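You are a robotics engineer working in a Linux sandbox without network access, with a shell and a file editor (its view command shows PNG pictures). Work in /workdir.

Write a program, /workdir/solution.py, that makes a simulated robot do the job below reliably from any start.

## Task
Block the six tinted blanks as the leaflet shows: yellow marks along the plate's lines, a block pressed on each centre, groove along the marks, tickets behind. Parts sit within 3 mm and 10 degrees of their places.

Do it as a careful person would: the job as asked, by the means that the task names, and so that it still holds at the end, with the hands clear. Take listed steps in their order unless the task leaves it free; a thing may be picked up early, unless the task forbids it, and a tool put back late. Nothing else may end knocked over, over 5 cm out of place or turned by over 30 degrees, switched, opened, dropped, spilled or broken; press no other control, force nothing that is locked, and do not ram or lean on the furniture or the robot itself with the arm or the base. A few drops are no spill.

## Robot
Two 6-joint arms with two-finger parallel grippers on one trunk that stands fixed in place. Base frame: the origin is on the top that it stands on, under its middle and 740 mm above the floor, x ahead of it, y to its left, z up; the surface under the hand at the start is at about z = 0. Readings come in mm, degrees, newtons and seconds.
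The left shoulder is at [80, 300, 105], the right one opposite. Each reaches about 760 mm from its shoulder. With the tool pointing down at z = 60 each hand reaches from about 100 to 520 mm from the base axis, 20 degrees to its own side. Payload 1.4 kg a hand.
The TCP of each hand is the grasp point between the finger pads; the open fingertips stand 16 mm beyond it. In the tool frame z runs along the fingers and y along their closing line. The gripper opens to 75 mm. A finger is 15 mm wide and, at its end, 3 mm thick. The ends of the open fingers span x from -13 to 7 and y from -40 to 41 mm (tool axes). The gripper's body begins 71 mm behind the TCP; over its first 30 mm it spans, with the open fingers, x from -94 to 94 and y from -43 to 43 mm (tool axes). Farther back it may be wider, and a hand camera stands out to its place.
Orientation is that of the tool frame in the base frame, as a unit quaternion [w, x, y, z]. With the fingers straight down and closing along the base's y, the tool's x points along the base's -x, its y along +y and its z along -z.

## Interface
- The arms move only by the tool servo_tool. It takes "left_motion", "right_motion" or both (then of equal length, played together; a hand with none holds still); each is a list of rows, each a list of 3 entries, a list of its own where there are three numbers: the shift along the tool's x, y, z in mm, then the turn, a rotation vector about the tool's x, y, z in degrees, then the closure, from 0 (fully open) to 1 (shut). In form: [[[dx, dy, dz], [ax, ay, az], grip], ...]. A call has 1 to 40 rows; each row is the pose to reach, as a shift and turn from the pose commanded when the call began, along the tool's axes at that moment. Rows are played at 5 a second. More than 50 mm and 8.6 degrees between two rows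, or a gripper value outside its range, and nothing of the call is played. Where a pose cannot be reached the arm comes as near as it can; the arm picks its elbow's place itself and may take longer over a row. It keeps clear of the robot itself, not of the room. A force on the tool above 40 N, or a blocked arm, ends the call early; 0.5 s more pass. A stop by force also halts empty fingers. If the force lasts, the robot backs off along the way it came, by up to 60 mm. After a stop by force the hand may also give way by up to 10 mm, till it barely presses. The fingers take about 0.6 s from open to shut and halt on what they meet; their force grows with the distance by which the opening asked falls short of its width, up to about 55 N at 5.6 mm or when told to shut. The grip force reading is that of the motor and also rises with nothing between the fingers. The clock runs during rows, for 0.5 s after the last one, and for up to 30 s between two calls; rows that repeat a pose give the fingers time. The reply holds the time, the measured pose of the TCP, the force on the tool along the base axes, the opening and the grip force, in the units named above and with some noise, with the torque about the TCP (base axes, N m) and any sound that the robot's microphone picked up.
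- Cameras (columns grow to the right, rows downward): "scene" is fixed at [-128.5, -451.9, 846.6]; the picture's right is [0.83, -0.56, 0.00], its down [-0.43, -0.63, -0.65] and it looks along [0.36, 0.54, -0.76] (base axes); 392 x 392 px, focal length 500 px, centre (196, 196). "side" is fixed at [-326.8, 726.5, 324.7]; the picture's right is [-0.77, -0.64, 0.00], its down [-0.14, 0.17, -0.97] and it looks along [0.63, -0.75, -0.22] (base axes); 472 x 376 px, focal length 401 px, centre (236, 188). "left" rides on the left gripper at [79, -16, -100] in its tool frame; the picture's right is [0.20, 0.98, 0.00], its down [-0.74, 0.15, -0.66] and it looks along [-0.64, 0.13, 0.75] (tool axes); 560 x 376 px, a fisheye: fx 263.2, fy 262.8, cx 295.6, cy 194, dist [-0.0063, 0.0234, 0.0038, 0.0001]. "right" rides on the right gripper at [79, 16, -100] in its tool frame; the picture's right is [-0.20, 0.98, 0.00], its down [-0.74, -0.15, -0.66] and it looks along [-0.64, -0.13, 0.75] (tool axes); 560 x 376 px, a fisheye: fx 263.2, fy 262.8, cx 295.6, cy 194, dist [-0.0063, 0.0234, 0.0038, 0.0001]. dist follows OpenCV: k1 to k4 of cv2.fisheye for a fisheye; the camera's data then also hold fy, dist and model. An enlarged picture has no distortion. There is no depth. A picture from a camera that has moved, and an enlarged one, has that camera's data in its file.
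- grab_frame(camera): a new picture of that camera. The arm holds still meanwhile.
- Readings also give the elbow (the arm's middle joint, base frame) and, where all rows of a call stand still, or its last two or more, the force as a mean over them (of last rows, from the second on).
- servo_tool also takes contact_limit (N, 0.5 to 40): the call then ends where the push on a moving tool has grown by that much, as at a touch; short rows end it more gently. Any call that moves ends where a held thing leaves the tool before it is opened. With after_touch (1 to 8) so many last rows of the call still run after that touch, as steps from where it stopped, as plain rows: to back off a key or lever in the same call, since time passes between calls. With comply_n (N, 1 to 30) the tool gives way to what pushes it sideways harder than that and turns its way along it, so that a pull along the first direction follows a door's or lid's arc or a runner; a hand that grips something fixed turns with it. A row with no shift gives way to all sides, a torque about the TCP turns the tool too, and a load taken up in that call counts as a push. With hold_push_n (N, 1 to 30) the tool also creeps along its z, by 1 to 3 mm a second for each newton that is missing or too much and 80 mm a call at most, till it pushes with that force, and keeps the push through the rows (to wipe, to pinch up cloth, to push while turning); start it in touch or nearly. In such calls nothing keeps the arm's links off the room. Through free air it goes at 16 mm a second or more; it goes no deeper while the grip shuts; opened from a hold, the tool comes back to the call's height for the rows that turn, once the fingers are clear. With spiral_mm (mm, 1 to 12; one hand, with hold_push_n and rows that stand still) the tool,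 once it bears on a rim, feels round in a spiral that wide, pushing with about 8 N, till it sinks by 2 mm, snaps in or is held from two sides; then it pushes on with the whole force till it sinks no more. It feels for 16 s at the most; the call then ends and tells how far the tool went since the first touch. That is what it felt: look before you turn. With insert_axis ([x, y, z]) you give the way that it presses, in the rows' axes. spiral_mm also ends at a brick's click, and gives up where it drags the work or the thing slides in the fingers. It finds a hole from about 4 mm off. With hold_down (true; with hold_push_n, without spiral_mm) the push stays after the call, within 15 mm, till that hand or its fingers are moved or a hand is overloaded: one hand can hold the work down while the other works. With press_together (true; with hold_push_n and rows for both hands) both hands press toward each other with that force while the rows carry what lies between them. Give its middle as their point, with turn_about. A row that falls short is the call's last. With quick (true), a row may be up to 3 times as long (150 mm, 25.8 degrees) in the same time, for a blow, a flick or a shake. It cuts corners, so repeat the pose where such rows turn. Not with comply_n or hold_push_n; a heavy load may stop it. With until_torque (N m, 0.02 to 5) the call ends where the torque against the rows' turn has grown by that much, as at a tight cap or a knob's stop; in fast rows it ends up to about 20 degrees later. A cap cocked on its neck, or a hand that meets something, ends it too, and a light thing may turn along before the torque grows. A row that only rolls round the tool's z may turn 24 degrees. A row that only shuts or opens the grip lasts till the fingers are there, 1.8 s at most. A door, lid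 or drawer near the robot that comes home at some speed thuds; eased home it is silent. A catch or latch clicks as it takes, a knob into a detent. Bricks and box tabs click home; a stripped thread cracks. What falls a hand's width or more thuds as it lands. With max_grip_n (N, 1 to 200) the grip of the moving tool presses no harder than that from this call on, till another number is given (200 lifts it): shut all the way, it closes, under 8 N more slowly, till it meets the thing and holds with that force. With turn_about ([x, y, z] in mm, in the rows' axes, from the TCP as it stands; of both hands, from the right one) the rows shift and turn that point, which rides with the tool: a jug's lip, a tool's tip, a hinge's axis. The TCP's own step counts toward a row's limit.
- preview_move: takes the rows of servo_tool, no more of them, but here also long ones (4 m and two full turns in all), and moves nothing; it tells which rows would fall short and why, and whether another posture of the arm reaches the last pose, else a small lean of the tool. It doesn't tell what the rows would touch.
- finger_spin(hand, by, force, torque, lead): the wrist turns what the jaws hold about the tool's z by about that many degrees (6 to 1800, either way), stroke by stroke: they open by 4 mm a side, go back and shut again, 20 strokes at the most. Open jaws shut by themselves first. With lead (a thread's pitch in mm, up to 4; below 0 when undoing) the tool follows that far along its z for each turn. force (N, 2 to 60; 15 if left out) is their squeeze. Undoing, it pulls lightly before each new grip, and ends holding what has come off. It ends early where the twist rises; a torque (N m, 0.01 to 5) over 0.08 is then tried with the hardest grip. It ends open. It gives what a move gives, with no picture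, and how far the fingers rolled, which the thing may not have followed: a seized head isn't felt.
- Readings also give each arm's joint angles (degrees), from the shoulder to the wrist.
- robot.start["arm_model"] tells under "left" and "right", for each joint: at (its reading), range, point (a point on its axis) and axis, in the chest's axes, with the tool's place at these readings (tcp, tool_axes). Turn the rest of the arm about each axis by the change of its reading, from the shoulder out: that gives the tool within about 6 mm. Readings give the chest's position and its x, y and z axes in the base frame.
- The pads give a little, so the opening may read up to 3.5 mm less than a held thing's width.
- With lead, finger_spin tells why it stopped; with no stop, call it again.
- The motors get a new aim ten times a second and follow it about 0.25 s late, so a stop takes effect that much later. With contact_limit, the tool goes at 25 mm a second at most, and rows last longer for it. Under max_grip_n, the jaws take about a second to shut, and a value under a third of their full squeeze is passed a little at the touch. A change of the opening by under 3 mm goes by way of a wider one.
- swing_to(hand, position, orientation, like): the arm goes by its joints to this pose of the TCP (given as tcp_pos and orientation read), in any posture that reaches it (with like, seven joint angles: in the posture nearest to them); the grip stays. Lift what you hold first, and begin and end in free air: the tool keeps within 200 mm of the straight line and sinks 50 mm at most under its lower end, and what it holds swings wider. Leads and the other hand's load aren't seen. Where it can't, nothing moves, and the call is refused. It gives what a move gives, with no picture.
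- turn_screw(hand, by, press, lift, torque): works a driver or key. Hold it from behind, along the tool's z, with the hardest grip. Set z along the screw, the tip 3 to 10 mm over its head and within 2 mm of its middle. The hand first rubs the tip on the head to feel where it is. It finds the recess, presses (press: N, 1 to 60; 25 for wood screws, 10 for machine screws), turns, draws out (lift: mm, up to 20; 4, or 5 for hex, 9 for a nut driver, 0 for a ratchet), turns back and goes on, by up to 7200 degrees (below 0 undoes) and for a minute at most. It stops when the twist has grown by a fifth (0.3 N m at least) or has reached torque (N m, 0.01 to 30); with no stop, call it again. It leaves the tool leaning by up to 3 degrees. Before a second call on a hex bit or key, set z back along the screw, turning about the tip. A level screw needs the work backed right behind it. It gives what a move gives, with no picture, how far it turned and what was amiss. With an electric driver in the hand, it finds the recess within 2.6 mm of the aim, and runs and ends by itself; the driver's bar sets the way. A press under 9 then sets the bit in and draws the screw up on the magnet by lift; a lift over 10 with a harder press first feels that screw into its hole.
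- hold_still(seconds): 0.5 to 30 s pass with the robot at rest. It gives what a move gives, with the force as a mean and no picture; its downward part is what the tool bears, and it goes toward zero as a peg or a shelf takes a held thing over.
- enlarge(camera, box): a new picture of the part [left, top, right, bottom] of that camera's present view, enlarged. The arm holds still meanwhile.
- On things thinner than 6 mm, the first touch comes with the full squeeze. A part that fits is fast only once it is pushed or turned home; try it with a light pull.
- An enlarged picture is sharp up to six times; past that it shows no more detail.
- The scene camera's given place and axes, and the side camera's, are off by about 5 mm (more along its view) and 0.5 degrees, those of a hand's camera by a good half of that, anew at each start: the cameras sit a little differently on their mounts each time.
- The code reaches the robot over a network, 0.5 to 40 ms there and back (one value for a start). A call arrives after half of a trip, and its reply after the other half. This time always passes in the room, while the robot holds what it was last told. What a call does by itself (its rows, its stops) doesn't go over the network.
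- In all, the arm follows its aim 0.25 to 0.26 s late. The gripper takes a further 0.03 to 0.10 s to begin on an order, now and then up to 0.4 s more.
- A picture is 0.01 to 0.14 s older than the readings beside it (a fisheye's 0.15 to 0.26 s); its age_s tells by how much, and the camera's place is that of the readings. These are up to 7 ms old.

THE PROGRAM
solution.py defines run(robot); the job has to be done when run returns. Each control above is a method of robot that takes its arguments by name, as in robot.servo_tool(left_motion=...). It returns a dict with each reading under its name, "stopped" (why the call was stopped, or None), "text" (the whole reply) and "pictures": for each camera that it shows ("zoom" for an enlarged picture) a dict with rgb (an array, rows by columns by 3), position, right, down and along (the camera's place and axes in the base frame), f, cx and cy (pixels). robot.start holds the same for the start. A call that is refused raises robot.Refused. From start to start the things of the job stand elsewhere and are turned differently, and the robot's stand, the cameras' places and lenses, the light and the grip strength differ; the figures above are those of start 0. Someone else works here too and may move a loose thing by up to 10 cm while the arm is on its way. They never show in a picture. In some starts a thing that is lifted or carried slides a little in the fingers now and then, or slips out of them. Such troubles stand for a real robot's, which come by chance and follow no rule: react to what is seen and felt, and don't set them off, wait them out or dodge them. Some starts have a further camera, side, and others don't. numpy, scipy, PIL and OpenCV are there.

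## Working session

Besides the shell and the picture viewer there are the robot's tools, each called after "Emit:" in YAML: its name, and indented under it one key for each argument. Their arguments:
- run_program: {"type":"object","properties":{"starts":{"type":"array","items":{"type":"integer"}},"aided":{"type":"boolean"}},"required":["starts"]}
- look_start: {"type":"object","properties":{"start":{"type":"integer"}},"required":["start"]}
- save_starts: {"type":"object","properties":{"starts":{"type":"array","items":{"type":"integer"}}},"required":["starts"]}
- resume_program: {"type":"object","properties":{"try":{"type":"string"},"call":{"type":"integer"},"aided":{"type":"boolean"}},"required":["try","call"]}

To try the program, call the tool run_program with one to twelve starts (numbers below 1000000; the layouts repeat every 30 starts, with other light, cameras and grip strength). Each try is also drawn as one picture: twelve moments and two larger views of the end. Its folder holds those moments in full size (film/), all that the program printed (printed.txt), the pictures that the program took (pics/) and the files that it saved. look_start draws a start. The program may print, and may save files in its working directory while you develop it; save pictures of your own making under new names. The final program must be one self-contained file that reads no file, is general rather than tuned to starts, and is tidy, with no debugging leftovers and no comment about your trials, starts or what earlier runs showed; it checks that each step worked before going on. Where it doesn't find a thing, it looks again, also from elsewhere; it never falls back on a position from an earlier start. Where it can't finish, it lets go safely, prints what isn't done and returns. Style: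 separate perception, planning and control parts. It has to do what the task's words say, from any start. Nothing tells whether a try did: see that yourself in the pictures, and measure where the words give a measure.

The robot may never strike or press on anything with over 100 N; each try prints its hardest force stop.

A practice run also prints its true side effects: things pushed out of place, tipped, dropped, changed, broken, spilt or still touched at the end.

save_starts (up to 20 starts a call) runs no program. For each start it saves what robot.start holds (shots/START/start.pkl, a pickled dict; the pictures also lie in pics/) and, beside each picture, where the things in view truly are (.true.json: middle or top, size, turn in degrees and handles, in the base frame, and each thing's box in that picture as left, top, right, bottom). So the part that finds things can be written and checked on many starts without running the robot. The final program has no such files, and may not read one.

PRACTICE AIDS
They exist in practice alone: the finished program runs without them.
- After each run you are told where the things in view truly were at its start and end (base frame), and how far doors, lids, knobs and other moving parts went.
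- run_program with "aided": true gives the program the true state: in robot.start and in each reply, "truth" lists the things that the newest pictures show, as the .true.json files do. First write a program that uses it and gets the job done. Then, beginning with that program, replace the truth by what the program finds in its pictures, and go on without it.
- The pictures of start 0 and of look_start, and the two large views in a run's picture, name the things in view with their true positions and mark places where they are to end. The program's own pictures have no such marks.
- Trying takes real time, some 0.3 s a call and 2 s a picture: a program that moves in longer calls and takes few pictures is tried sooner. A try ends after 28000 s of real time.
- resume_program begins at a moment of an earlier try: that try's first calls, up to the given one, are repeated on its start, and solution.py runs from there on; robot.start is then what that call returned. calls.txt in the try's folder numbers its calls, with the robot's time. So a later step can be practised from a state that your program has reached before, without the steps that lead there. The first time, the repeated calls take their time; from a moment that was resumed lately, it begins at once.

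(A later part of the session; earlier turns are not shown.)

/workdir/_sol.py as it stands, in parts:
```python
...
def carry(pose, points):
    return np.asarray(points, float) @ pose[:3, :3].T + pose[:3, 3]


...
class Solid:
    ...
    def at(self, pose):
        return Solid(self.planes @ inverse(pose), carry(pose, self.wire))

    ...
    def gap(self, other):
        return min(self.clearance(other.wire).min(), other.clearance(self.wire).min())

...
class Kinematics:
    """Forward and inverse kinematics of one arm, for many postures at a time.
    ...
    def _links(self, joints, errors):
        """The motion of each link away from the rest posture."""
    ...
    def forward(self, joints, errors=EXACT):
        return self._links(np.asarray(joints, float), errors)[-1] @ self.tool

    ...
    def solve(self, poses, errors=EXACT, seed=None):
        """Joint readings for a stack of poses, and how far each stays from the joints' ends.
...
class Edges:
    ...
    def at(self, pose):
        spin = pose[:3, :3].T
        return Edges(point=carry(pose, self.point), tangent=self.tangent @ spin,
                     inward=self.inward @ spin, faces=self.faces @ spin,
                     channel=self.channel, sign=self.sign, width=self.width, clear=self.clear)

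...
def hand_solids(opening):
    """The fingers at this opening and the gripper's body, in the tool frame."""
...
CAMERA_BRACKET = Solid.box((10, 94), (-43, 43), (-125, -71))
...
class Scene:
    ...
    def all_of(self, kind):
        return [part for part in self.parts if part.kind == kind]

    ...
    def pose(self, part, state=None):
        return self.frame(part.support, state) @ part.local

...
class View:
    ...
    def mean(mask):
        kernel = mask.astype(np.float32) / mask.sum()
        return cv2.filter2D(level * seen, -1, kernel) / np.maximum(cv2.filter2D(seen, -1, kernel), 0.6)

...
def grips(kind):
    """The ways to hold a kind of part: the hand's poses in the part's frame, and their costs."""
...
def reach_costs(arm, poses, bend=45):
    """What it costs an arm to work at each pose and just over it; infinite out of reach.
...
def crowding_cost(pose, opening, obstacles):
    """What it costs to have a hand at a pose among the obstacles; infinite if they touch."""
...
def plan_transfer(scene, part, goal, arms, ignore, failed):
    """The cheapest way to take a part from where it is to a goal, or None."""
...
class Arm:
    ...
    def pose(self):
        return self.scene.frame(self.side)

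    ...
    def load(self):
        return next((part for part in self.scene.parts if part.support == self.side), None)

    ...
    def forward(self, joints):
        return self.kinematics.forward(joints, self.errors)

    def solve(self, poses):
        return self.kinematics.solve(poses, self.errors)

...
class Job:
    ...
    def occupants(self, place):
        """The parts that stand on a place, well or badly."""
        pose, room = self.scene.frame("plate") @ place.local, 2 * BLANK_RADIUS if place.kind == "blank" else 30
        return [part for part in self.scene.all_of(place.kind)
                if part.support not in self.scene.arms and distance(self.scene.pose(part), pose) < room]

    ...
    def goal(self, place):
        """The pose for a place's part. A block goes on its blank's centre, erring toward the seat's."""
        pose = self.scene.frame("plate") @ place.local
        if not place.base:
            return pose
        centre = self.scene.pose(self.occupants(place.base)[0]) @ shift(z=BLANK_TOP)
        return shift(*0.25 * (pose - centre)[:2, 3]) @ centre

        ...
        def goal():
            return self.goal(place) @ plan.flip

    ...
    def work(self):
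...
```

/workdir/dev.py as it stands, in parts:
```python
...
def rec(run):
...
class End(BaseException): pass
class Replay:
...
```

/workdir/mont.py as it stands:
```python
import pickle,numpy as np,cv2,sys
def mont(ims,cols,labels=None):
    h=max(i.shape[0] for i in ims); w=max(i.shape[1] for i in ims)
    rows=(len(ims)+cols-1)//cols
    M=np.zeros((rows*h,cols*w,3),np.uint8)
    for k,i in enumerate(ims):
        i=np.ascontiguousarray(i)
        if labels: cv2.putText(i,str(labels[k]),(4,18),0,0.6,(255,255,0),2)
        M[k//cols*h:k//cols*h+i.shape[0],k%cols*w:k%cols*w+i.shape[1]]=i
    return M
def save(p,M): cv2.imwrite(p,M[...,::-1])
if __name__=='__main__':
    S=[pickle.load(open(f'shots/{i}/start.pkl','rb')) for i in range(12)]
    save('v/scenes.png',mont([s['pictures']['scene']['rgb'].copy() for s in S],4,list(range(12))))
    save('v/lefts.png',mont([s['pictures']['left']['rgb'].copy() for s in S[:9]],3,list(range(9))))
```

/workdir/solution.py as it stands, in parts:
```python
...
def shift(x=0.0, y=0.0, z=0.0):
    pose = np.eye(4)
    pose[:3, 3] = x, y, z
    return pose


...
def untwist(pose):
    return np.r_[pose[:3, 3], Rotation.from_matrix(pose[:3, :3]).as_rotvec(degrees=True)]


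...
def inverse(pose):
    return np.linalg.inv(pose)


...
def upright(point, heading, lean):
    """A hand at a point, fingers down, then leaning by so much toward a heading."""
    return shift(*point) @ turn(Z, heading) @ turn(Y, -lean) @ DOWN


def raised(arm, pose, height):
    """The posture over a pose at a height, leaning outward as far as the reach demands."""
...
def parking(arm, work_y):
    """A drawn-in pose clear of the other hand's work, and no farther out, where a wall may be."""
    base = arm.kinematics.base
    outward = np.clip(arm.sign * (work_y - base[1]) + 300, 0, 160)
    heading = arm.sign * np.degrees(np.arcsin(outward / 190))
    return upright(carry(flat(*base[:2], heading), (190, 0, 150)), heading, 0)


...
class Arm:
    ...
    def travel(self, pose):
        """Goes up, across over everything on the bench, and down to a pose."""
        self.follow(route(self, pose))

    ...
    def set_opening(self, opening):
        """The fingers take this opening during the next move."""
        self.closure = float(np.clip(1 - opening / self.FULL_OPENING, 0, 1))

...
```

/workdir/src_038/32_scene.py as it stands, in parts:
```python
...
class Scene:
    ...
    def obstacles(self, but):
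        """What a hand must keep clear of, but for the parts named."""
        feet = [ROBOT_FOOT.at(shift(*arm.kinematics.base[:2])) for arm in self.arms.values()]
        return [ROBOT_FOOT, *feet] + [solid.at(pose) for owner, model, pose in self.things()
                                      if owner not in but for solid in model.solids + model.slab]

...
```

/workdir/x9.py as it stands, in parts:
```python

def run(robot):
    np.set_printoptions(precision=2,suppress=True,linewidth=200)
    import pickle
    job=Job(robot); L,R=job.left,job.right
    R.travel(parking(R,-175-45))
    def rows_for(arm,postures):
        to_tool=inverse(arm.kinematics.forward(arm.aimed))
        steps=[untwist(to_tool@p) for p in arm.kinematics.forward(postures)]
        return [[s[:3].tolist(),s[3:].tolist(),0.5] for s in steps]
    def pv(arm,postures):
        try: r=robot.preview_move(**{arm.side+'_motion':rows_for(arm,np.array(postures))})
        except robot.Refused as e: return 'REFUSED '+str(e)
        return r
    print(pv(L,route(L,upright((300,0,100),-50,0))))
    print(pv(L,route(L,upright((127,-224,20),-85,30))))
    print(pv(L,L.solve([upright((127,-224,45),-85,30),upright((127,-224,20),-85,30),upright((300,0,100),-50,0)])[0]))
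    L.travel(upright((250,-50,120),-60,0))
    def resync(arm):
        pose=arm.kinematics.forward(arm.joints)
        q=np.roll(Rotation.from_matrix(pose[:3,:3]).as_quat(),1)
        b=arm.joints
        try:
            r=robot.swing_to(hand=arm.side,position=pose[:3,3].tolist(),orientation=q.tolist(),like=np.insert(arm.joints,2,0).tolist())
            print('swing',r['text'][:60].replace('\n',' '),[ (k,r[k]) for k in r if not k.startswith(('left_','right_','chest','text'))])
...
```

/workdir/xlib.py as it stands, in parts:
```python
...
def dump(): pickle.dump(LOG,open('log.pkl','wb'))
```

```bash
cd /workdir; head -c 900 runs/039_start305/printed.txt; cat > pv1.py <<'E'
import pickle
from dev import *
D=pickle.load(open('runs/039_start305/pv.pkl','rb'))
S,C=pickle.load(open('runs/038_start305/rec.pkl','rb'))
K=Kinematics(S,'left')
print(K.points,K.axes,K.rest,K.limits,K.tool)
rows=[]
for j,t in D:
    L=K._links(j,K.EXACT); P=K.forward(j)
    pts=[carry(L[k],K.points[k]) for k in range(6)]
    cam=carry(P,(79,-16,-100))
    seg=np.linspace(pts[2],pts[3],30); seg2=np.linspace(pts[1],pts[2],30)
    body=np.linalg.norm(np.r_[seg,seg2,np.linspace(pts[3],P[:3,3],20)][:,:2],axis=1).min()
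    hand=carry(P,[(0,0,0),(0,0,-70),(0,0,-130),(0,0,-180),(79,-16,-100),(94,0,-85),(-94,0,-85)])
    foot=np.linalg.norm(hand[:,:2]-(80,-300),axis=1)
    kind='ok' if 'short' not in t else 'body' if 'body' in t else 'other' if 'other arm' in t else t[:90]
    rows.append((kind,body,np.linalg.norm(hand[:,:2],axis=1).min(),j[0],foot.min(),np.argmin(foot),P[:3,3]))
from collections import Counter
print(Counter(r[0] for r in rows))
for r in sorted(rows,key=lambda r:r[1])[:70]: print(r[0],'%.0f %.0f j0 %.0f foot %.0f %d'%r[1:6],r[6].round())
print()
for r in sorted(rows,key=lambda r:r[4])[:70]: print(r[0],'%.0f %.0f j0 %.0f foot %.0f %d'%r[1:6],r[6].round())
E
python3 pv1.py
```

```text
{'stopped': None, 'text': 'every row is in reach', 'every row is in reach': '', 'pictures': {}}
{'stopped': None, 'text': 'left hand would fall short: row 8, 9, 10, 11, 12, 13 (row 8: the arm would meet the other arm; short by 18.0 mm and 2.0 degrees; no clear posture reaches the last pose from here)', 'left hand would fall short': 'row 8, 9, 10, 11, 12, 13 (row 8: the arm would meet the other arm; short by 18.0 mm and 2.0 degrees; no clear posture reaches the last pose from here)', 'pictures': {}}
{'stopped': None, 'text': "left hand would fall short: row 1, 2 (row 1: the arm would meet the robot's body; short by 33.0 mm and 5.0 degrees; another posture of the arm reaches the last pose)", 'left hand would fall short': "row 1, 2 (row 1: the arm would meet the robot's body; short by 33.0 mm and 5.0 degrees; another posture of the arm reaches the last pose)", 'pictures': {}}
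lag [-0.06 -0.[[ 59.7 300.1  64.3]
 [ 79.7 299.9 105.2]
 [191.4 298.9 344.5]
 [443.4 296.7 355.1]
 [482.1 296.3 280.7]
 [442.2 296.3 245.8]] [[ 0.    0.   -1.  ]
 [ 0.01  1.    0.  ]
 [ 0.01  1.    0.  ]
 [ 0.01  1.    0.  ]
 [ 1.   -0.01 -0.01]
 [ 0.01  0.01  1.  ]] [ 0.51 25.03 76.32 79.27 89.44  0.56] [[-148.  173.]
 [ -88.  118.]
 [   8.  175.]
 [ -88.   88.]
 [   2.  178.]
 [-118.  118.]] [[ -1.    -0.    -0.01 396.8 ]
 [ -0.     1.    -0.01 295.  ]
 [  0.01  -0.01  -1.   115.3 ]
 [  0.     0.     0.     1.  ]]
Counter({'ok': 233, 'body': 35, 'other': 16})
body 27 64 j0 96 foot 186 0 [  63. -115.   12.]
body 35 177 j0 95 foot 117 0 [  62. -184.   12.]
ok 35 96 j0 95 foot 188 3 [  70. -100.  100.]
body 36 48 j0 95 foot 195 5 [ 72. -90.  40.]
ok 36 116 j0 95 foot 172 0 [  72. -128.   12.]
other 37 180 j0 94 foot 66 0 [  68. -235.  135.]
ok 37 82 j0 94 foot 174 0 [  81. -126.  135.]
other 39 176 j0 94 foot 96 0 [  69. -204.  100.]
ok 44 66 j0 93 foot 182 6 [ 66. -97. 135.]
ok 49 81 j0 92 foot 213 6 [ 84. -64. 100.]
ok 51 69 j0 92 foot 228 0 [ 96. -73. 135.]
body 52 182 j0 91 foot 120 6 [  86. -164.   12.]
ok 52 85 j0 91 foot 143 6 [  72. -132.  135.]
body 53 48 j0 91 foot 263 6 [ 97. -29. 100.]
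ok 54 82 j0 91 foot 97 6 [  64. -122.   40.]
body 55 31 j0 96 foot 283 6 [ 62.  -5. 135.]
ok 58 96 j0 90 foot 204 0 [106. -98.  40.]
ok 58 102 j0 90 foot 188 0 [ 101. -113.  135.]
body 59 85 j0 90 foot 80 6 [  64. -179.   12.]
ok 59 11 j0 91 foot 283 0 [100. -18. 135.]
ok 63 61 j0 88 foot 237 6 [ 60. -32. 100.]
other 64 133 j0 89 foot 97 6 [  92. -154.  135.]
body 64 64 j0 88 foot 233 6 [64. -3. 12.]
body 64 120 j0 89 foot 36 6 [  68. -227.   12.]
ok 65 90 j0 89 foot 79 6 [  76. -157.  100.]
other 65 165 j0 89 foot 83 0 [ 118. -226.  100.]
body 65 65 j0 86 foot 256 6 [ 63. -20.  40.]
ok 65 89 j0 89 foot 221 6 [ 93. -27. 100.]
body 65 139 j0 89 foot 128 6 [  95. -101.   12.]
ok 67 107 j0 89 foot 116 6 [  87. -100.   40.]
ok 67 63 j0 89 foot 190 6 [ 63. -50. 135.]
body 67 167 j0 89 foot 142 6 [ 112. -137.   12.]
body 67 57 j0 84 foot 234 6 [67. -9. 40.]
body 68 204 j0 88 foot 43 6 [ 112. -262.   12.]
ok 68 35 j0 88 foot 111 6 [  60. -107.  100.]
ok 68 74 j0 88 foot 153 6 [ 78. -79. 135.]
body 68 21 j0 88 foot 284 0 [115. -18.  40.]
ok 69 111 j0 88 foot 155 0 [ 126. -151.  100.]
body 69 132 j0 88 foot 13 6 [  63. -243.   40.]
body 69 66 j0 85 foot 212 6 [69. -7. 40.]
other 70 136 j0 88 foot 18 6 [  77. -240.  100.]
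body 70 90 j0 88 foot 222 6 [108. -32.  12.]
ok 71 119 j0 88 foot 157 0 [ 122. -149.  100.]
other 71 216 j0 88 foot 71 0 [ 124. -245.   12.]
body 72 82 j0 88 foot 234 6 [100. -20.  40.]
ok 73 168 j0 88 foot 96 0 [ 135. -221.  100.]
ok 73 142 j0 87 foot 146 6 [ 119. -123.   12.]
body 75 83 j0 87 foot 67 6 [  75. -180.   12.]
ok 75 75 j0 80 foot 286 6 [ 75.  -8. 100.]
ok 76 67 j0 87 foot 84 6 [  66. -172.  135.]
ok 76 80 j0 87 foot 181 6 [ 85. -79.  12.]
ok 77 155 j0 87 foot 97 6 [ 119. -161.   40.]
ok 77 46 j0 85 foot 217 6 [ 69. -65. 100.]
ok 77 107 j0 87 foot 208 6 [117. -57. 135.]
ok 79 116 j0 86 foot 185 6 [109. -41. 135.]
ok 79 152 j0 86 foot 119 0 [ 136. -196.  100.]
ok 81 170 j0 86 foot 136 0 [ 144. -180.  135.]
ok 81 74 j0 86 foot 142 6 [ 89. -59.  12.]
body 82 163 j0 86 foot 34 0 [  77. -266.   12.]
other 83 192 j0 85 foot 72 6 [ 133. -180.   12.]
body 84 131 j0 85 foot 74 6 [ 115. -164.   12.]
ok 84 53 j0 85 foot 170 6 [ 80. -43. 135.]
ok 84 121 j0 85 foot 195 6 [135. -85. 100.]
ok 85 160 j0 85 foot 115 6 [ 125. -118.   12.]
ok 85 79 j0 86 foot 242 6 [125. -25. 135.]
ok 85 86 j0 85 foot 154 6 [ 102. -108.  135.]
ok 86 62 j0 82 foot 220 0 [ 61. -81. 135.]
ok 86 184 j0 85 foot 99 0 [ 157. -237.  135.]
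ok 86 105 j0 85 foot 206 0 [ 151. -106.   40.]
other 86 241 j0 85 foot 63 6 [ 163. -276.   40.]

body 69 132 j0 88 foot 13 6 [  63. -243.   40.]
other 70 136 j0 88 foot 18 6 [  77. -240.  100.]
body 97 225 j0 83 foot 26 6 [ 158. -241.   40.]
body 98 236 j0 82 foot 30 6 [ 164. -232.   40.]
other 139 268 j0 74 foot 32 4 [ 167. -255.   12.]
body 82 163 j0 86 foot 34 0 [  77. -266.   12.]
body 64 120 j0 89 foot 36 6 [  68. -227.   12.]
body 68 204 j0 88 foot 43 6 [ 112. -262.   12.]
ok 142 229 j0 74 foot 47 5 [ 166. -224.   40.]
body 89 204 j0 84 foot 48 0 [  66. -254.   12.]
ok 159 298 j0 70 foot 53 5 [ 223. -289.   40.]
body 86 125 j0 85 foot 54 6 [  91. -225.   40.]
other 103 259 j0 82 foot 59 6 [ 192. -262.   40.]
other 86 241 j0 85 foot 63 6 [ 163. -276.   40.]
body 94 130 j0 83 foot 64 6 [ 121. -157.   12.]
other 37 180 j0 94 foot 66 0 [  68. -235.  135.]
body 75 83 j0 87 foot 67 6 [  75. -180.   12.]
other 71 216 j0 88 foot 71 0 [ 124. -245.   12.]
other 83 192 j0 85 foot 72 6 [ 133. -180.   12.]
other 101 150 j0 82 foot 72 6 [ 134. -229.  100.]
body 84 131 j0 85 foot 74 6 [ 115. -164.   12.]
other 93 140 j0 84 foot 74 0 [  66. -227.  135.]
ok 99 177 j0 82 foot 78 6 [ 150. -176.  135.]
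other 120 208 j0 78 foot 78 0 [ 124. -236.   40.]
ok 108 189 j0 81 foot 78 6 [ 166. -187.  135.]
ok 65 90 j0 89 foot 79 6 [  76. -157.  100.]
body 59 85 j0 90 foot 80 6 [  64. -179.   12.]
body 90 122 j0 84 foot 82 0 [  75. -219.   12.]
ok 88 189 j0 85 foot 82 6 [ 135. -153.   12.]
other 65 165 j0 89 foot 83 0 [ 118. -226.  100.]
ok 76 67 j0 87 foot 84 6 [  66. -172.  135.]
ok 169 289 j0 68 foot 84 5 [ 246. -278.  100.]
ok 171 270 j0 67 foot 85 5 [ 220. -197.  100.]
ok 93 97 j0 84 foot 86 6 [ 109. -147.  100.]
other 98 223 j0 83 foot 87 6 [ 181. -234.   40.]
ok 178 291 j0 66 foot 87 5 [ 260. -267.  135.]
other 122 219 j0 78 foot 91 6 [ 196. -245.   40.]
ok 173 245 j0 67 foot 91 5 [ 226. -219.  135.]
body 107 143 j0 81 foot 92 0 [  89. -209.   12.]
ok 109 143 j0 80 foot 93 6 [ 150. -172.   40.]
other 115 200 j0 79 foot 93 0 [ 168. -269.   40.]
ok 73 168 j0 88 foot 96 0 [ 135. -221.  100.]
ok 110 179 j0 80 foot 96 6 [ 162. -146.   40.]
other 39 176 j0 94 foot 96 0 [  69. -204.  100.]
ok 54 82 j0 91 foot 97 6 [  64. -122.   40.]
ok 77 155 j0 87 foot 97 6 [ 119. -161.   40.]
other 64 133 j0 89 foot 97 6 [  92. -154.  135.]
body 100 151 j0 82 foot 99 0 [  78. -202.   40.]
ok 113 226 j0 80 foot 99 6 [ 194. -182.  135.]
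ok 86 184 j0 85 foot 99 0 [ 157. -237.  135.]
ok 122 214 j0 78 foot 102 6 [ 187. -146.   12.]
ok 134 258 j0 75 foot 102 6 [ 232. -218.  100.]
ok 132 262 j0 76 foot 104 6 [ 237. -202.   40.]
ok 113 148 j0 80 foot 104 0 [ 111. -201.  100.]
ok 120 233 j0 78 foot 105 6 [ 218. -210.  100.]
ok 186 287 j0 64 foot 109 5 [ 258. -213.   40.]
ok 121 196 j0 78 foot 109 6 [ 194. -165.   40.]
body 120 137 j0 78 foot 109 0 [ 128. -202.   12.]
ok 114 143 j0 79 foot 109 6 [ 156. -160.  100.]
ok 129 248 j0 76 foot 110 6 [ 243. -253.  100.]
ok 68 35 j0 88 foot 111 6 [  60. -107.  100.]
body 121 134 j0 78 foot 111 0 [ 143. -209.   12.]
ok 169 209 j0 68 foot 111 5 [ 199. -163.  100.]
ok 137 241 j0 75 foot 112 6 [ 235. -200.  135.]
ok 85 160 j0 85 foot 115 6 [ 125. -118.   12.]
ok 67 107 j0 89 foot 116 6 [  87. -100.   40.]
ok 119 149 j0 78 foot 116 6 [ 164. -156.  100.]
ok 124 179 j0 77 foot 116 0 [ 172. -229.   12.]
body 35 177 j0 95 foot 117 0 [  62. -184.   12.]
ok 79 152 j0 86 foot 119 0 [ 136. -196.  100.]
```

```bash
cd /workdir; cat pl3.py; cat dev.py; grep -h "PICK" runs/03[1278]_*/log.txt | python3 -c "
import sys,re,numpy as np
R=[]
for l in sys.stdin:
    m=re.search(r'(left|right) lean (\d+) cost ([\d.]+) \[(-?\d+) (-?\d+)',l)
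    s=m[1];x,y=int(m[4]),int(m[5]);sg=1 if s=='left' else -1
    R.append((round(np.hypot(x-60,y+300*sg)),round(np.hypot(x-60,y-300*sg)),s,m[2],m[3],x,y,l.split()[3]))
print('near other');[print(r) for r in sorted(R)[:14]]
print('near own');[print(r) for r in sorted(R,key=lambda r:r[1])[:14]]
"
```

```text
from dev import *
j=pickle.load(open('v/job.pkl','rb'));sc=j.scene
print(sc.state)
t=[p for p in sc.all_of('ticket') if p.colour=='brown'][0]
place=j.steps[3][1]
src=sc.pose(t);goal=j.goal(place)
print(j.occupants(place),j.next_move([place]))
poses,costs=grips('ticket');arm=j.left
a,ra=arm.solve(src@poses);b,rb=arm.solve(goal@poses)
ra2=arm.solve(shift(z=HOVER)@src@poses)[1];rb2=arm.solve(shift(z=HOVER)@goal@poses)[1]
ob=sc.obstacles(but=(t,))
for k,p in enumerate(poses):
    if ra[k]>-30 and rb[k]>-30 and abs(p[0,3])<8: print(k,p[:3,3],round(costs[k],1),a[k].round(),round(ra[k],1),round(ra2[k],1),b[k].round(),round(rb[k],1),round(rb2[k],1),crowding_cost(src@p,14,ob),crowding_cost(goal@p,14,ob))
import glob,pickle,json,types,sys
def source(): return ''.join(open(f).read() for f in sorted(glob.glob('/workdir/src/*.py')))
open('/workdir/_sol.py','w').write(source())
import importlib; sys.dont_write_bytecode=True
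from _sol import *
from mont import mont,save
np.set_printoptions(precision=2,suppress=True,linewidth=200)
def start(i): return pickle.load(open(f'/workdir/shots/{i}/start.pkl','rb'))
def truth(i): return json.load(open(f'/workdir/shots/{i}/pics/000_scene.true.json'))['things']
def draw(pic,edges,found=None,s=1,im=None):
    if im is None: im=cv2.resize((255*np.clip(pic.rgb/255,0,1)**.8).astype(np.uint8),None,fx=s,fy=s,interpolation=cv2.INTER_CUBIC)
    for k,p in enumerate(pic.project(edges.point)):
        if np.isfinite(p).all() and abs(p).max()<3000: cv2.circle(im,tuple(int(round(v)) for v in ((p+.5)*s-.5)*16),15,(0,255,255) if found is None or found[k] else (255,0,255),-1,cv2.LINE_AA,4)
    return im
def readpose(r,h):
    q=r[h+'_orientation'];T=shift(*r[h+'_tcp_pos']);T[:3,:3]=Rotation.from_quat([*q[1:],q[0]]).as_matrix();return T
def rec(run):
    d=sorted(glob.glob(f'/workdir/runs/*{run}*') if isinstance(run,str) else glob.glob(f'/workdir/runs/*_start{run}'))[-1]
    S,C=pickle.load(open(d+'/rec.pkl','rb'))
    files=iter(sorted((f for f in glob.glob(d+'/pics/*.png') if '/000_' not in f),key=lambda f:int(f.split('/')[-1].split('_')[0])))
    for r in [S]+[c[2] for c in C]:
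        if isinstance(r,dict):
            for k,p in (r.get('pictures') or {}).items():
                p['rgb']=cv2.imdecode(p['rgb'],1) if p['rgb'] is not None else cv2.imread(f'{d}/pics/000_{k}.png' if r is S else next(files))[...,::-1].copy()
    return S,C
class End(BaseException): pass
class Replay:
    class Refused(Exception): pass
    def __init__(s,run): s.start,s.C=rec(run);s.i=0
    def __getattr__(s,name):
        def g(**kw):
            if s.i>=len(s.C) or s.C[s.i][0]!=name: raise End(s.i,name)
            s.i+=1;r=s.C[s.i-1][2]
            if isinstance(r,tuple): raise s.Refused(r[1])
            return r
        return g
near other
(101, 528, 'left', '30', '5.5', 127, -224, 'block')
(101, 528, 'left', '30', '5.5', 127, -224, 'block')
(102, 527, 'left', '30', '5.6', 127, -223, 'block')
(102, 527, 'left', '35', '8.8', 127, -223, 'block')
(127, 507, 'left', '15', '2.6', 140, -201, 'block')
(127, 508, 'left', '15', '2.7', 140, -202, 'block')
(152, 495, 'left', '5', '1.4', 159, -185, 'block')
(153, 493, 'left', '5', '1.4', 159, -183, 'block')
(154, 525, 'left', '5', '2.4', 185, -210, 'block')
(154, 525, 'left', '5', '2.5', 185, -210, 'block')
(155, 522, 'left', '5', '2.2', 184, -207, 'block')
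(155, 523, 'left', '5', '2.4', 185, -208, 'block')
(155, 528, 'left', '5', '3.1', 188, -212, 'block')
(165, 493, 'left', '0', '1.1', 173, -180, 'block')
near own
(537, 136, 'right', '0', '2.4', 174, -225, 'block')
(537, 136, 'right', '0', '2.4', 174, -225, 'block')
(536, 137, 'right', '0', '2.4', 174, -224, 'block')
(665, 144, 'left', '0', '1.3', 195, 351, 'block')
(666, 147, 'left', '0', '1.3', 197, 352, 'block')
(622, 151, 'left', '0', '1.2', 211, 303, 'block')
(621, 151, 'left', '0', '1.2', 211, 302, 'block')
(622, 151, 'left', '0', '1.2', 211, 303, 'block')
(632, 152, 'left', '0', '1.2', 211, 314, 'block')
(631, 152, 'left', '0', '1.3', 211, 313, 'block')
(652, 154, 'left', '0', '1.2', 210, 335, 'block')
(697, 165, 'left', '0', '1.2', 203, 382, 'blank')
(697, 165, 'left', '0', '1.2', 203, 382, 'blank')
(607, 168, 'left', '0', '0.9', 227, 284, 'blank')
```

```bash
cd /workdir; cat smoke.py; cat > pl4.py <<'E'
from dev import *
import _sol
R=Replay('038_start305')
job=Job(R)
nm=Job.next_move
def f(self,places):
    if R.i>=398:
        self.eyes.robot=None
        for a in self.arms: a.robot=None
        pickle.dump(self,open('v/job305.pkl','wb')); raise End()
    return nm(self,places)
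Job.next_move=f
try: job.work()
except End as e: print('end',R.i,e)
E
time python3 pl4.py
```

```text
# replays a recorded run against the current source + log, until the calls diverge
import sys,types,traceback
from dev import Replay,End,source
m=types.ModuleType('cur');sys.modules['cur']=m;exec(compile(source()+open('devlog.py').read(),'solution.py','exec'),m.__dict__)
R=Replay(sys.argv[1])
try: m.run(R)
except End as e: print('diverged',e)
except Exception: print(traceback.format_exc()[-900:])
open('v/log.txt','w').write('\n'.join(m._LOG)+'\n')
print('\n'.join(m._LOG[-int(sys.argv[2]) if len(sys.argv)>2 else -8:]))
end 399 
real	1m9.407s
user	1m41.957s
sys	0m1.106s
```

```bash
cd /workdir; cat > pl5.py <<'E'
from dev import *
j=pickle.load(open('v/job305.pkl','rb'));sc=j.scene
places=j.steps[2]
parts=[p for p in sc.all_of('block') if p.colour=='blue']
for part in parts:
  for place in places:
    for arm in j.arms:
        pl=plan_transfer(sc,part,j.goal(place),[arm],j.occupants(place.base),[])
        if pl:
            a=sc.pose(part)@pl.grip;b=j.goal(place)@pl.flip@pl.grip
            print(sc.pose(part)[:2,3].round(),place.name,arm.side,round(pl.cost,1),arm.solve(a)[0][0].round(),arm.solve(b)[0][0].round(),'cam',(a@arm.mount)[:3,3].round())
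        else: print(sc.pose(part)[:2,3].round(),place.name,arm.side,None)
E
python3 pl5.py; grep "PICK.*\[12[0-9] -22" runs/*/log.txt | cut -c1-120
```

```text
[ 175. -225.] the block on the back grey blank left 4.7 [ 76.  55.  43.  63.  74. -39.] [ 36.   4. 117.  35. 100.  20.] cam [ 217. -111.   89.]
[ 175. -225.] the block on the back grey blank right 8.1 [ 27.  -2. 132.  63.  87.  11.] [ 47.  45.  61.  67.  76. 108.] cam [ 123. -222.  154.]
[ 175. -225.] the block on the back brown blank left 4.7 [ 76.  55.  43.  63.  74. -39.] [ 46.  15. 104.  39. 104.  30.] cam [ 217. -111.   89.]
[ 175. -225.] the block on the back brown blank right 3.7 [ 31. -31. 146.  56.  97.  45.] [ 51.  38.  68.  64.  84. -37.] cam [  82. -185.  122.]
[ 175. -225.] the block on the back green blank left 4.7 [ 76.  55.  43.  63.  74. -39.] [ 54.  28.  85.  47. 106.  36.] cam [ 217. -111.   89.]
[ 175. -225.] the block on the back green blank right 2.4 [ 23. -21. 142.  57.  90.  37.] [ 47.  31.  80.  66.  90. -41.] cam [ 100. -189.  136.]
[ 235. -216.] the block on the back grey blank left 4.1 [72. 52. 51. 53. 90. -0.] [ 31.   5. 116.  37.  79. -26.] cam [ 183. -106.   89.]
[ 235. -216.] the block on the back grey blank right 6.3 [ 19. -29. 146.  42.  73. -39.] [ 55.  39.  69.  47.  82. -17.] cam [ 162. -316.   94.]
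[ 235. -216.] the block on the back brown blank left 4.1 [72. 52. 51. 53. 90. -0.] [ 42.  14. 105.  37.  84. -15.] cam [ 183. -106.   89.]
[ 235. -216.] the block on the back brown blank right 2.1 [ 17.  -8. 133.  53.  90.  46.] [  56.   34.   76.   68.   90. -108.] cam [ 172. -163.  136.]
[ 235. -216.] the block on the back green blank left 4.1 [72. 52. 51. 53. 90. -0.] [50. 26. 89. 41. 87. -9.] cam [ 183. -106.   89.]
[ 235. -216.] the block on the back green blank right 1.9 [ 35.  -8. 133.  53.  90. -41.] [ 47.  31.  80.  66.  90. -41.] cam [ 200. -291.  136.]
[ 127. -224.] the block on the back grey blank left 5.5 [ 79.  48.  58.  54.  69. -44.] [ 39.   2. 120.  34. 109.  36.] cam [ 190. -114.   79.]
[ 127. -224.] the block on the back grey blank right None
[ 127. -224.] the block on the back brown blank left 5.5 [ 79.  48.  58.  54.  69. -44.] [ 49.  14. 105.  40. 113.  46.] cam [ 190. -114.   79.]
[ 127. -224.] the block on the back brown blank right None
[ 127. -224.] the block on the back green blank left 5.5 [ 79.  48.  58.  54.  69. -44.] [ 56.  28.  86.  48. 115.  52.] cam [ 190. -114.   79.]
[ 127. -224.] the block on the back green blank right None
runs/020_start65/log.txt:PICK #315 blue block left lean 30 cost 6.9 [121 -225 8] sag [-0.0 -0.1 -0.0 -0.0 -0.1 -0.0] fr 
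runs/032_start215/log.txt:PICK #371 blue block left lean 30 cost 5.6 [127 -223 9] sag [0.0 -0.3 0.1 -0.0 0.0 -0.2] fr [0
runs/037_start305/log.txt:PICK #345 blue block left lean 30 cost 5.5 [127 -224 9] sag [-0.0 -0.2 0.1 -0.1 -0.1 -0.2] fr 
runs/038_start305/log.txt:PICK #399 blue block left lean 30 cost 5.5 [127 -224 9] sag [0.0 -0.0 0.1 -0.1 0.0 0.0] fr [0.
runs/038_start305/log.txt:PICK #1285 blue block left lean 35 cost 8.8 [127 -223 8] sag [0.3 0.4 -0.2 -0.4 0.3 -0.0] fr [
```

```bash
cd /workdir; cat > pl6.py <<'E'
from dev import *
j=pickle.load(open('v/job305.pkl','rb'));sc=j.scene
part=[p for p in sc.all_of('block') if p.colour=='blue' and sc.pose(p)[0,3]<140][0]
poses,costs=grips('block');arm=j.right;src=sc.pose(part)
a,ra=arm.solve(src@poses); ob=sc.obstacles(but=(part,))
rc=reach_costs(arm,src@poses)
for k in np.argsort(costs+np.minimum(rc,1000))[:25]:
    print(k,round(costs[k],1),a[k].round(),round(ra[k],1),round(rc[k],1),crowding_cost(src@poses[k],28,ob),(src@poses[k]@arm.mount)[:3,3].round())
E
python3 pl6.py; grep -n "def obstacles" -A22 src/32_scene.py; grep -n "def hand_solids" -B12 -A22 src/22_models.py
```

```text
157 0.0 [ 34. -32. 148.  62.  90.  42.] 6.8 0.8 inf [  49. -196.  136.]
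146 0.0 [ 30. -35. 149.  64.  90.  54.] 6.5 0.9 inf [  59. -177.  136.]
3 0.0 [ 76. -38. 150.  66.  90. -65.] 6.2 0.9 inf [ 180. -287.  136.]
135 0.0 [ 27. -38. 150.  66.  90.  66.] 6.2 0.9 inf [  74. -161.  136.]
158 0.1 [ 39. -37. 149.  63.  94.  47.] 6.5 0.9 inf [  40. -194.  129.]
14 0.0 [ 78. -42. 151.  68.  90. -78.] 6.0 1.0 inf [ 195. -271.  136.]
124 0.0 [ 25. -41. 151.  68.  90.  79.] 5.9 1.0 inf [  92. -149.  136.]
257 0.1 [ 66. -39. 149.  65.  86. -60.] 6.4 0.9 inf [ 168. -306.  129.]
147 0.1 [ 37. -39. 150.  65.  94.  60.] 6.4 0.9 inf [  51. -173.  129.]
4 0.1 [ 68. -41. 150.  67.  85. -73.] 6.2 0.9 inf [ 188. -293.  129.]
136 0.1 [ 35. -40. 150.  67.  95.  74.] 6.2 0.9 inf [  66. -155.  129.]
25 0.0 [ 79. -46. 152.  71.  90. -93.] 5.7 1.1 inf [ 205. -252.  136.]
113 0.0 [ 24. -45. 152.  71.  90.  93.] 5.7 1.1 inf [ 113. -142.  136.]
15 0.1 [ 69. -42. 151.  70.  85. -88.] 6.1 1.0 inf [ 204. -275.  129.]
125 0.1 [ 34. -42. 151.  70.  95.  88.] 6.1 1.0 inf [  86. -141.  129.]
36 0.0 [  77.  -49.  153.   74.   90. -109.] 5.5 1.1 inf [ 209. -231.  136.]
26 0.1 [  68.  -44.  151.   72.   85. -103.] 6.0 1.0 inf [ 214. -253.  129.]
102 0.0 [ 26. -49. 153.  74.  90. 109.] 5.5 1.1 inf [ 134. -141.  136.]
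114 0.1 [ 35. -44. 151.  72.  95. 103.] 6.0 1.0 inf [ 109. -134.  129.]
156 0.5 [ 30. -27. 147.  62.  87.  38.] 7.1 0.7 inf [  60. -197.  143.]
145 0.5 [ 25. -30. 148.  64.  86.  48.] 6.7 0.8 inf [  69. -181.  143.]
256 0.0 [ 73. -35. 149.  64.  90. -53.] 6.5 1.4 inf [ 162. -298.  136.]
2 0.5 [ 83. -35. 150.  65.  94. -58.] 6.3 0.9 inf [ 172. -280.  143.]
134 0.5 [ 20. -34. 150.  65.  86.  59.] 6.3 0.9 inf [  82. -167.  143.]
16 0.5 [ 59. -42. 150.  71.  80. -97.] 6.3 0.9 inf [ 212. -278.  122.]
98:    def obstacles(self, but):
99-        """What a hand must keep clear of, but for the parts named."""
100-        feet = [ROBOT_FOOT.at(shift(*arm.kinematics.base[:2])) for arm in self.arms.values()]
101-        return [ROBOT_FOOT, *feet] + [solid.at(pose) for owner, model, pose in self.things()
102-                                      if owner not in but for solid in model.solids + model.slab]
103-
104-    def floors(self, points):
105-        """The height of whatever would bear a part at each (x, y)."""
106-        heights = np.zeros(len(points))
107-        for solid in self.obstacles(but=[part for part in self.parts
108-                                         if part.kind != "blank" or part.support in self.arms]):
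109-            top = solid.wire[:, 2].max()
110-            over = solid.clearance(np.c_[points, np.full(len(points), top - 1)]) < 0
111-            heights[over] = np.maximum(heights[over], top)
112-        return heights
113-
114-    def view(self, arm, picture, state=None):
115-        return View(picture, self.frame(arm.side, state) @ arm.mount, self.solids(state))
116-
117-    def anchor(self, name, place, arm, picture):
118-        """Enters a fixture just spotted, if it can be traced there.
119-
120-        Where it lies in the picture is surer than where it lies on the bench.
115-    for run, one, other in ((X, Y, Z), (Y, Z, X), (Z, X, Y)):
116-        for a, b in itertools.product((one, -one), (other, -other)):
117-            middle = (a + b + Z) * half
118-            edges.append(Edges.line(middle - run * half, middle + run * half, min(2.0, run @ half / 2),
119-                                    -(a + b) * half, EITHER, faces=(a, b)))
120-    label = Edges.rectangle((-26.65, 26.65), (27.6, 46.0), 0, 2.5, HIGHER).at(turn(X, 90))
121-    label.faces[:] = (0, 1, -0.08), (0, -1, -0.08)         # it does not show from near edge-on
122-    edges += [label.at(shift(y=side * half[1])) for side in (1, -1)]
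123-    return Model(Edges.join(edges), [Solid.box(*zip((Z - 1) * half, (Z + 1) * half))])
124-
125-
126-@lru_cache(maxsize=None)
127:def hand_solids(opening):
128-    """The fingers at this opening and the gripper's body, in the tool frame."""
129-    levels = [(FINGER_END, -5, 3), (-12, -29, 7.5), (-71, -85, 31)]      # z, back's x, thickness
130-    fingers = [Solid.hull([(x, side * (opening / 2 + y), z) for z, back, thick in levels[k:k + 2]
131-                           for x, y in ((7, 0), (7, thick), (back, 0), (back, 3))])
132-               for k in (0, 1) for side in (1, -1)]
133-    return fingers + [Solid.box((-94, 10), (-94, 94), (-101, -71))]
134-
135-
136-def finger_edges(opening, side):
137-    """The outline of the open fingers as their camera sees it; side is 1 for the left hand."""
138-    edges = []
139-    for s in (1, -1):
140-        def outline(a, b, share, inward):
141-            a, b = (np.array([x, s * (opening / 2 + y), z]) for x, y, z in (a, b))
142-            edges.append(Edges.line(a + share[0] * (b - a), a + share[1] * (b - a), 2, inward, LOWER))
143-
144-        outline((7.1, 2.35, 16), (7.1, 7.48, -12.35), (0.12, 0.9), -s * Y)
145-        outline((7.1, 7.48, -12.35), (7.1, 22.47, -48), (0.08, 0.8), -s * Y)
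146-        outline((-2.18, -0.55, 16), (-37.77, 1.34, -22), (0.1, 0.9), X + s * Y)
147-    return Edges.join(edges)
148-
149-
```

```bash
cd /workdir; grep -n "ROBOT_FOOT\|CAMERA_BRACKET" src/*.py; cat >> pl6.py <<'E'
for k in (157,3,135,14,124,25,113,36,102):
    pose=src@poses[k]
    print(k,[(i,n,round(s.at(pose).gap(o),1),o.wire.mean(0).round()) for i,s in enumerate(hand_solids(28)+[CAMERA_BRACKET]) for n,o in enumerate(ob) if s.at(pose).gap(o)<3])
E
python3 pl6.py | tail -9
```

```text
src/22_models.py:152:ROBOT_FOOT = Solid.drum(0, 0, 50, (0, 150))
src/22_models.py:153:CAMERA_BRACKET = Solid.box((10, 94), (-43, 43), (-125, -71))
src/32_scene.py:100:        feet = [ROBOT_FOOT.at(shift(*arm.kinematics.base[:2])) for arm in self.arms.values()]
src/32_scene.py:101:        return [ROBOT_FOOT, *feet] + [solid.at(pose) for owner, model, pose in self.things()
src/40_plan.py:125:    for solid in hand_solids(opening) + [CAMERA_BRACKET]:
157 [(4, 2, np.float64(-3.3), array([  60., -300.,   75.])), (5, 2, np.float64(-7.6), array([  60., -300.,   75.]))]
3 [(4, 2, np.float64(-41.4), array([  60., -300.,   75.]))]
135 [(4, 2, np.float64(-41.2), array([  60., -300.,   75.]))]
14 [(4, 2, np.float64(-45.9), array([  60., -300.,   75.]))]
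124 [(4, 2, np.float64(-43.1), array([  60., -300.,   75.]))]
25 [(4, 2, np.float64(-39.6), array([  60., -300.,   75.]))]
113 [(4, 2, np.float64(-45.3), array([  60., -300.,   75.]))]
36 [(2, 2, np.float64(-3.5), array([  60., -300.,   75.])), (4, 2, np.float64(-31.3), array([  60., -300.,   75.]))]
102 [(3, 2, np.float64(1.7), array([  60., -300.,   75.])), (4, 2, np.float64(-31.4), array([  60., -300.,   75.]))]
```

View /workdir/runs/038_start305/pics/000_scene.png

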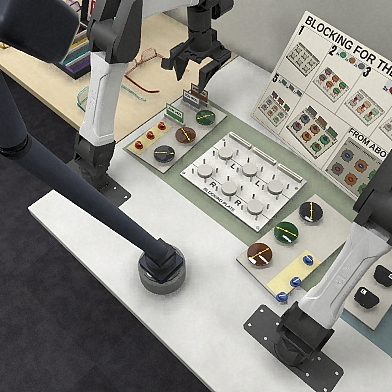

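```bash
cd /workdir; cat > pl7.py <<'E'
from dev import *
j=pickle.load(open('v/job305.pkl','rb'));sc=j.scene
part=[p for p in sc.all_of('block') if p.colour=='blue' and sc.pose(p)[0,3]<140][0]
poses,costs=grips('block');src=sc.pose(part);ob=sc.obstacles(but=(part,))
out=[]
for arm in j.arms:
    rc=reach_costs(arm,src@poses)
    for k in np.argsort(costs+np.minimum(rc,1000)):
        if rc[k]>30: break
        cr=crowding_cost(src@poses[k],28,ob)
        P=[raised(arm,src@poses[k],100)]+list(arm.solve([shift(z=z)@src@poses[k] for z in (25,12,0,-6,-12,-18)])[0])
        out.append((arm.side,int(k),round(float(costs[k]+rc[k]),1),round(float(min(cr,99)),1),np.round(P,2).tolist()))
print(len(out),sum(o[0]=='left' for o in out))
open('x9.py','w').write('OPT='+repr(out)+'''
def run(robot):
    job=Job(robot); L,R=job.left,job.right
    def pv(arm,postures):
        to_tool=inverse(arm.kinematics.forward(arm.aimed))
        steps=[untwist(to_tool@p) for p in arm.kinematics.forward(np.array(postures))]
        return robot.preview_move(**{arm.side+'_motion':[[s[:3].tolist(),s[3:].tolist(),0.62] for s in steps]})['text']
    out=[]
    R.travel(parking(R,-175-45)); L.set_opening(28); L.travel(upright((220,-120,120),-70,10))
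    for o in OPT:
        if o[0]=='left': out.append((o,pv(L,o[4])))
    L.travel(parking(L,100)); R.set_opening(28); R.travel(upright((220,-220,120),20,0))
    for o in OPT:
        if o[0]=='right': out.append((o,pv(R,o[4])))
    import pickle; pickle.dump(out,open('pv.pkl','wb'))
''')
E
python3 pl7.py; cat src/*.py x9.py > solution.py
```

```text
162 38
```

Emit:
run_program:
  starts: [305]

```text
start 305: the program ran to its end; ended at 25 s after 167 calls; force stops 0; side effects: none; picture: runs/040_start305/film.png
truly, at the start (base frame, mm): tinted blank middle [229.0, 226.0, 24.0], turned -51.0 degrees; edging block middle [210.0, 301.0, 16.0], turned -86.0 degrees; tinted blank middle [338.0, -150.0, 24.0], turned -146.0 degrees; edging block middle [127.0, -224.0, 16.0], turned 142.0 degrees; job ticket middle [412.0, 302.0, 33.0], turned -86.0 degrees; tinted blank middle [169.0, -131.0, 24.0], turned -16.0 degrees; edging block middle [255.0, 304.0, 16.0], turned -86.0 degrees; tinted blank middle [314.0, 231.0, 24.0], turned -111.0 degrees; edging block middle [175.0, -225.0, 16.0], turned 163.0 degrees; job ticket middle [447.0, 304.0, 33.0], turned -86.0 degrees; tinted blank middle [399.0, 236.0, 24.0], turned -26.0 degrees; edging block middle [300.0, 307.0, 16.0], turned -86.0 degrees; tinted blank middle [254.0, -141.0, 24.0], turned -76.0 degrees; edging block middle [235.0, -216.0, 16.0], turned -96.0 degrees; job ticket middle [342.0, 298.0, 33.0], turned -86.0 degrees; nose piece middle [401.0, -355.0, 14.0], turned -90.0 degrees
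truly, at the end (base frame, mm): tinted blank middle [229.0, 226.0, 24.0], turned -51.0 degrees; edging block middle [210.0, 301.0, 16.0], turned -86.0 degrees; tinted blank middle [338.0, -150.0, 24.0], turned -146.0 degrees; edging block middle [127.0, -224.0, 16.0], turned 142.0 degrees; job ticket middle [412.0, 302.0, 33.0], turned -86.0 degrees; tinted blank middle [169.0, -131.0, 24.0], turned -16.0 degrees; edging block middle [255.0, 304.0, 16.0], turned -86.0 degrees; tinted blank middle [314.0, 231.0, 24.0], turned -111.0 degrees; edging block middle [175.0, -225.0, 16.0], turned 163.0 degrees; job ticket middle [447.0, 304.0, 33.0], turned -86.0 degrees; tinted blank middle [399.0, 236.0, 24.0], turned -26.0 degrees; edging block middle [300.0, 307.0, 16.0], turned -86.0 degrees; tinted blank middle [254.0, -141.0, 24.0], turned -76.0 degrees; edging block middle [235.0, -216.0, 16.0], turned -96.0 degrees; job ticket middle [342.0, 298.0, 33.0], turned -86.0 degrees; blank board middle [260.0, -176.0, 10.0], turned -96.0 degrees
truly, parts that move: teal right temple turns from 0 (shut) to 89 (open) degrees: 0 at the start, 0 to 0 on the way, 0 at the end
```

```bash
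cd /workdir; python3 - <<'E'
import pickle,re,numpy as np
D=pickle.load(open('runs/040_start305/pv.pkl','rb'))
for side in('left','right'):
  n=0
  for o,t in sorted(D,key=lambda d:d[0][2]):
    if o[0]!=side: continue
    k=o[1]; m=re.search(r'short: row ([\d, ]+) \(row \d+: ([^;]*);',t)
    first=int(m[1].split(',')[0]) if m else 9
    if first>=4 or o[3]<99:
        n+=1
        if n<45: print(side,'head',k//11*15,'lean',k%11*5-15,'cost',o[2],'crowd',o[3],np.round(o[4][3]),(m[1],m[2][-18:]) if m else 'CLEAR')
E
```

```text
left head 120 lean 30 cost 4.6 crowd 99.0 [ 82.  41.  70.  40.  83. -13.] ('4, 5, 6, 7', "t the robot's body")
left head 105 lean 30 cost 4.6 crowd 2.1 [ 80.  44.  66.  45.  75. -28.] ('3, 4, 5, 6, 7', "t the robot's body")
left head 90 lean 30 cost 4.6 crowd 0.9 [ 79.  48.  58.  54.  69. -44.] ('4, 5, 6, 7', "t the robot's body")
left head 75 lean 30 cost 5.1 crowd 1.5 [ 78.  55.  44.  67.  64. -60.] ('5, 6, 7', "t the robot's body")
left head 120 lean 35 cost 6.2 crowd 1.8 [ 81.  37.  79.  30.  81. -13.] ('4, 5, 6, 7', "t the robot's body")
left head 105 lean 35 cost 6.2 crowd 1.8 [ 79.  39.  75.  36.  72. -27.] ('3, 4, 5, 6, 7', "t the robot's body")
left head 75 lean 35 cost 6.2 crowd 1.5 [ 77.  52.  51.  62.  59. -61.] ('7', "t the robot's body")
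left head 90 lean 35 cost 6.2 crowd 1.0 [ 78.  44.  66.  46.  65. -43.] ('4, 5, 6, 7', "t the robot's body")
right head 210 lean -5 cost 1.2 crowd 99.0 [ 30. -27. 146.  62.  87.  38.] CLEAR
right head 210 lean -10 cost 2.7 crowd 99.0 [ 26. -21. 145.  63.  84.  34.] CLEAR
right head 195 lean -10 cost 2.8 crowd 99.0 [ 20. -25. 147.  64.  83.  43.] CLEAR
right head 225 lean 5 cost 3.3 crowd 99.0 [ 42. -36. 149.  61.  93.  35.] CLEAR
right head 225 lean 0 cost 4.0 crowd 99.0 [ 38. -30. 147.  61.  90.  32.] CLEAR
right head 225 lean -5 cost 4.7 crowd 99.0 [ 35. -24. 145.  62.  88.  28.] CLEAR
right head 210 lean -15 cost 5.1 crowd 99.0 [ 23. -16. 143.  63.  82.  31.] CLEAR
right head 195 lean -15 cost 5.3 crowd 99.0 [ 16. -20. 146.  64.  81.  39.] CLEAR
right head 225 lean -10 cost 5.6 crowd 99.0 [ 32. -18. 143.  62.  86.  26.] CLEAR
right head 225 lean -15 cost 6.9 crowd 99.0 [ 30. -13. 141.  63.  84.  23.] CLEAR
right head 240 lean -15 cost 17.2 crowd 99.0 [ 37. -11. 140.  64.  86.  16.] CLEAR
right head 240 lean -10 cost 21.4 crowd 99.0 [ 39. -16. 142.  62.  87.  17.] CLEAR
right head 240 lean -5 cost 25.4 crowd 99.0 [ 40. -23. 144.  61.  88.  19.] CLEAR
right head 240 lean 10 cost 27.6 crowd 99.0 [ 48. -41. 150.  60.  94.  26.] ('5, 6, 7', "t the robot's body")
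right head 240 lean 0 cost 28.2 crowd 99.0 [ 42. -29. 146.  60.  90.  21.] ('6, 7', "t the robot's body")
right head 240 lean 5 cost 28.9 crowd 99.0 [ 45. -35. 148.  60.  92.  23.] ('6, 7', "t the robot's body")
```

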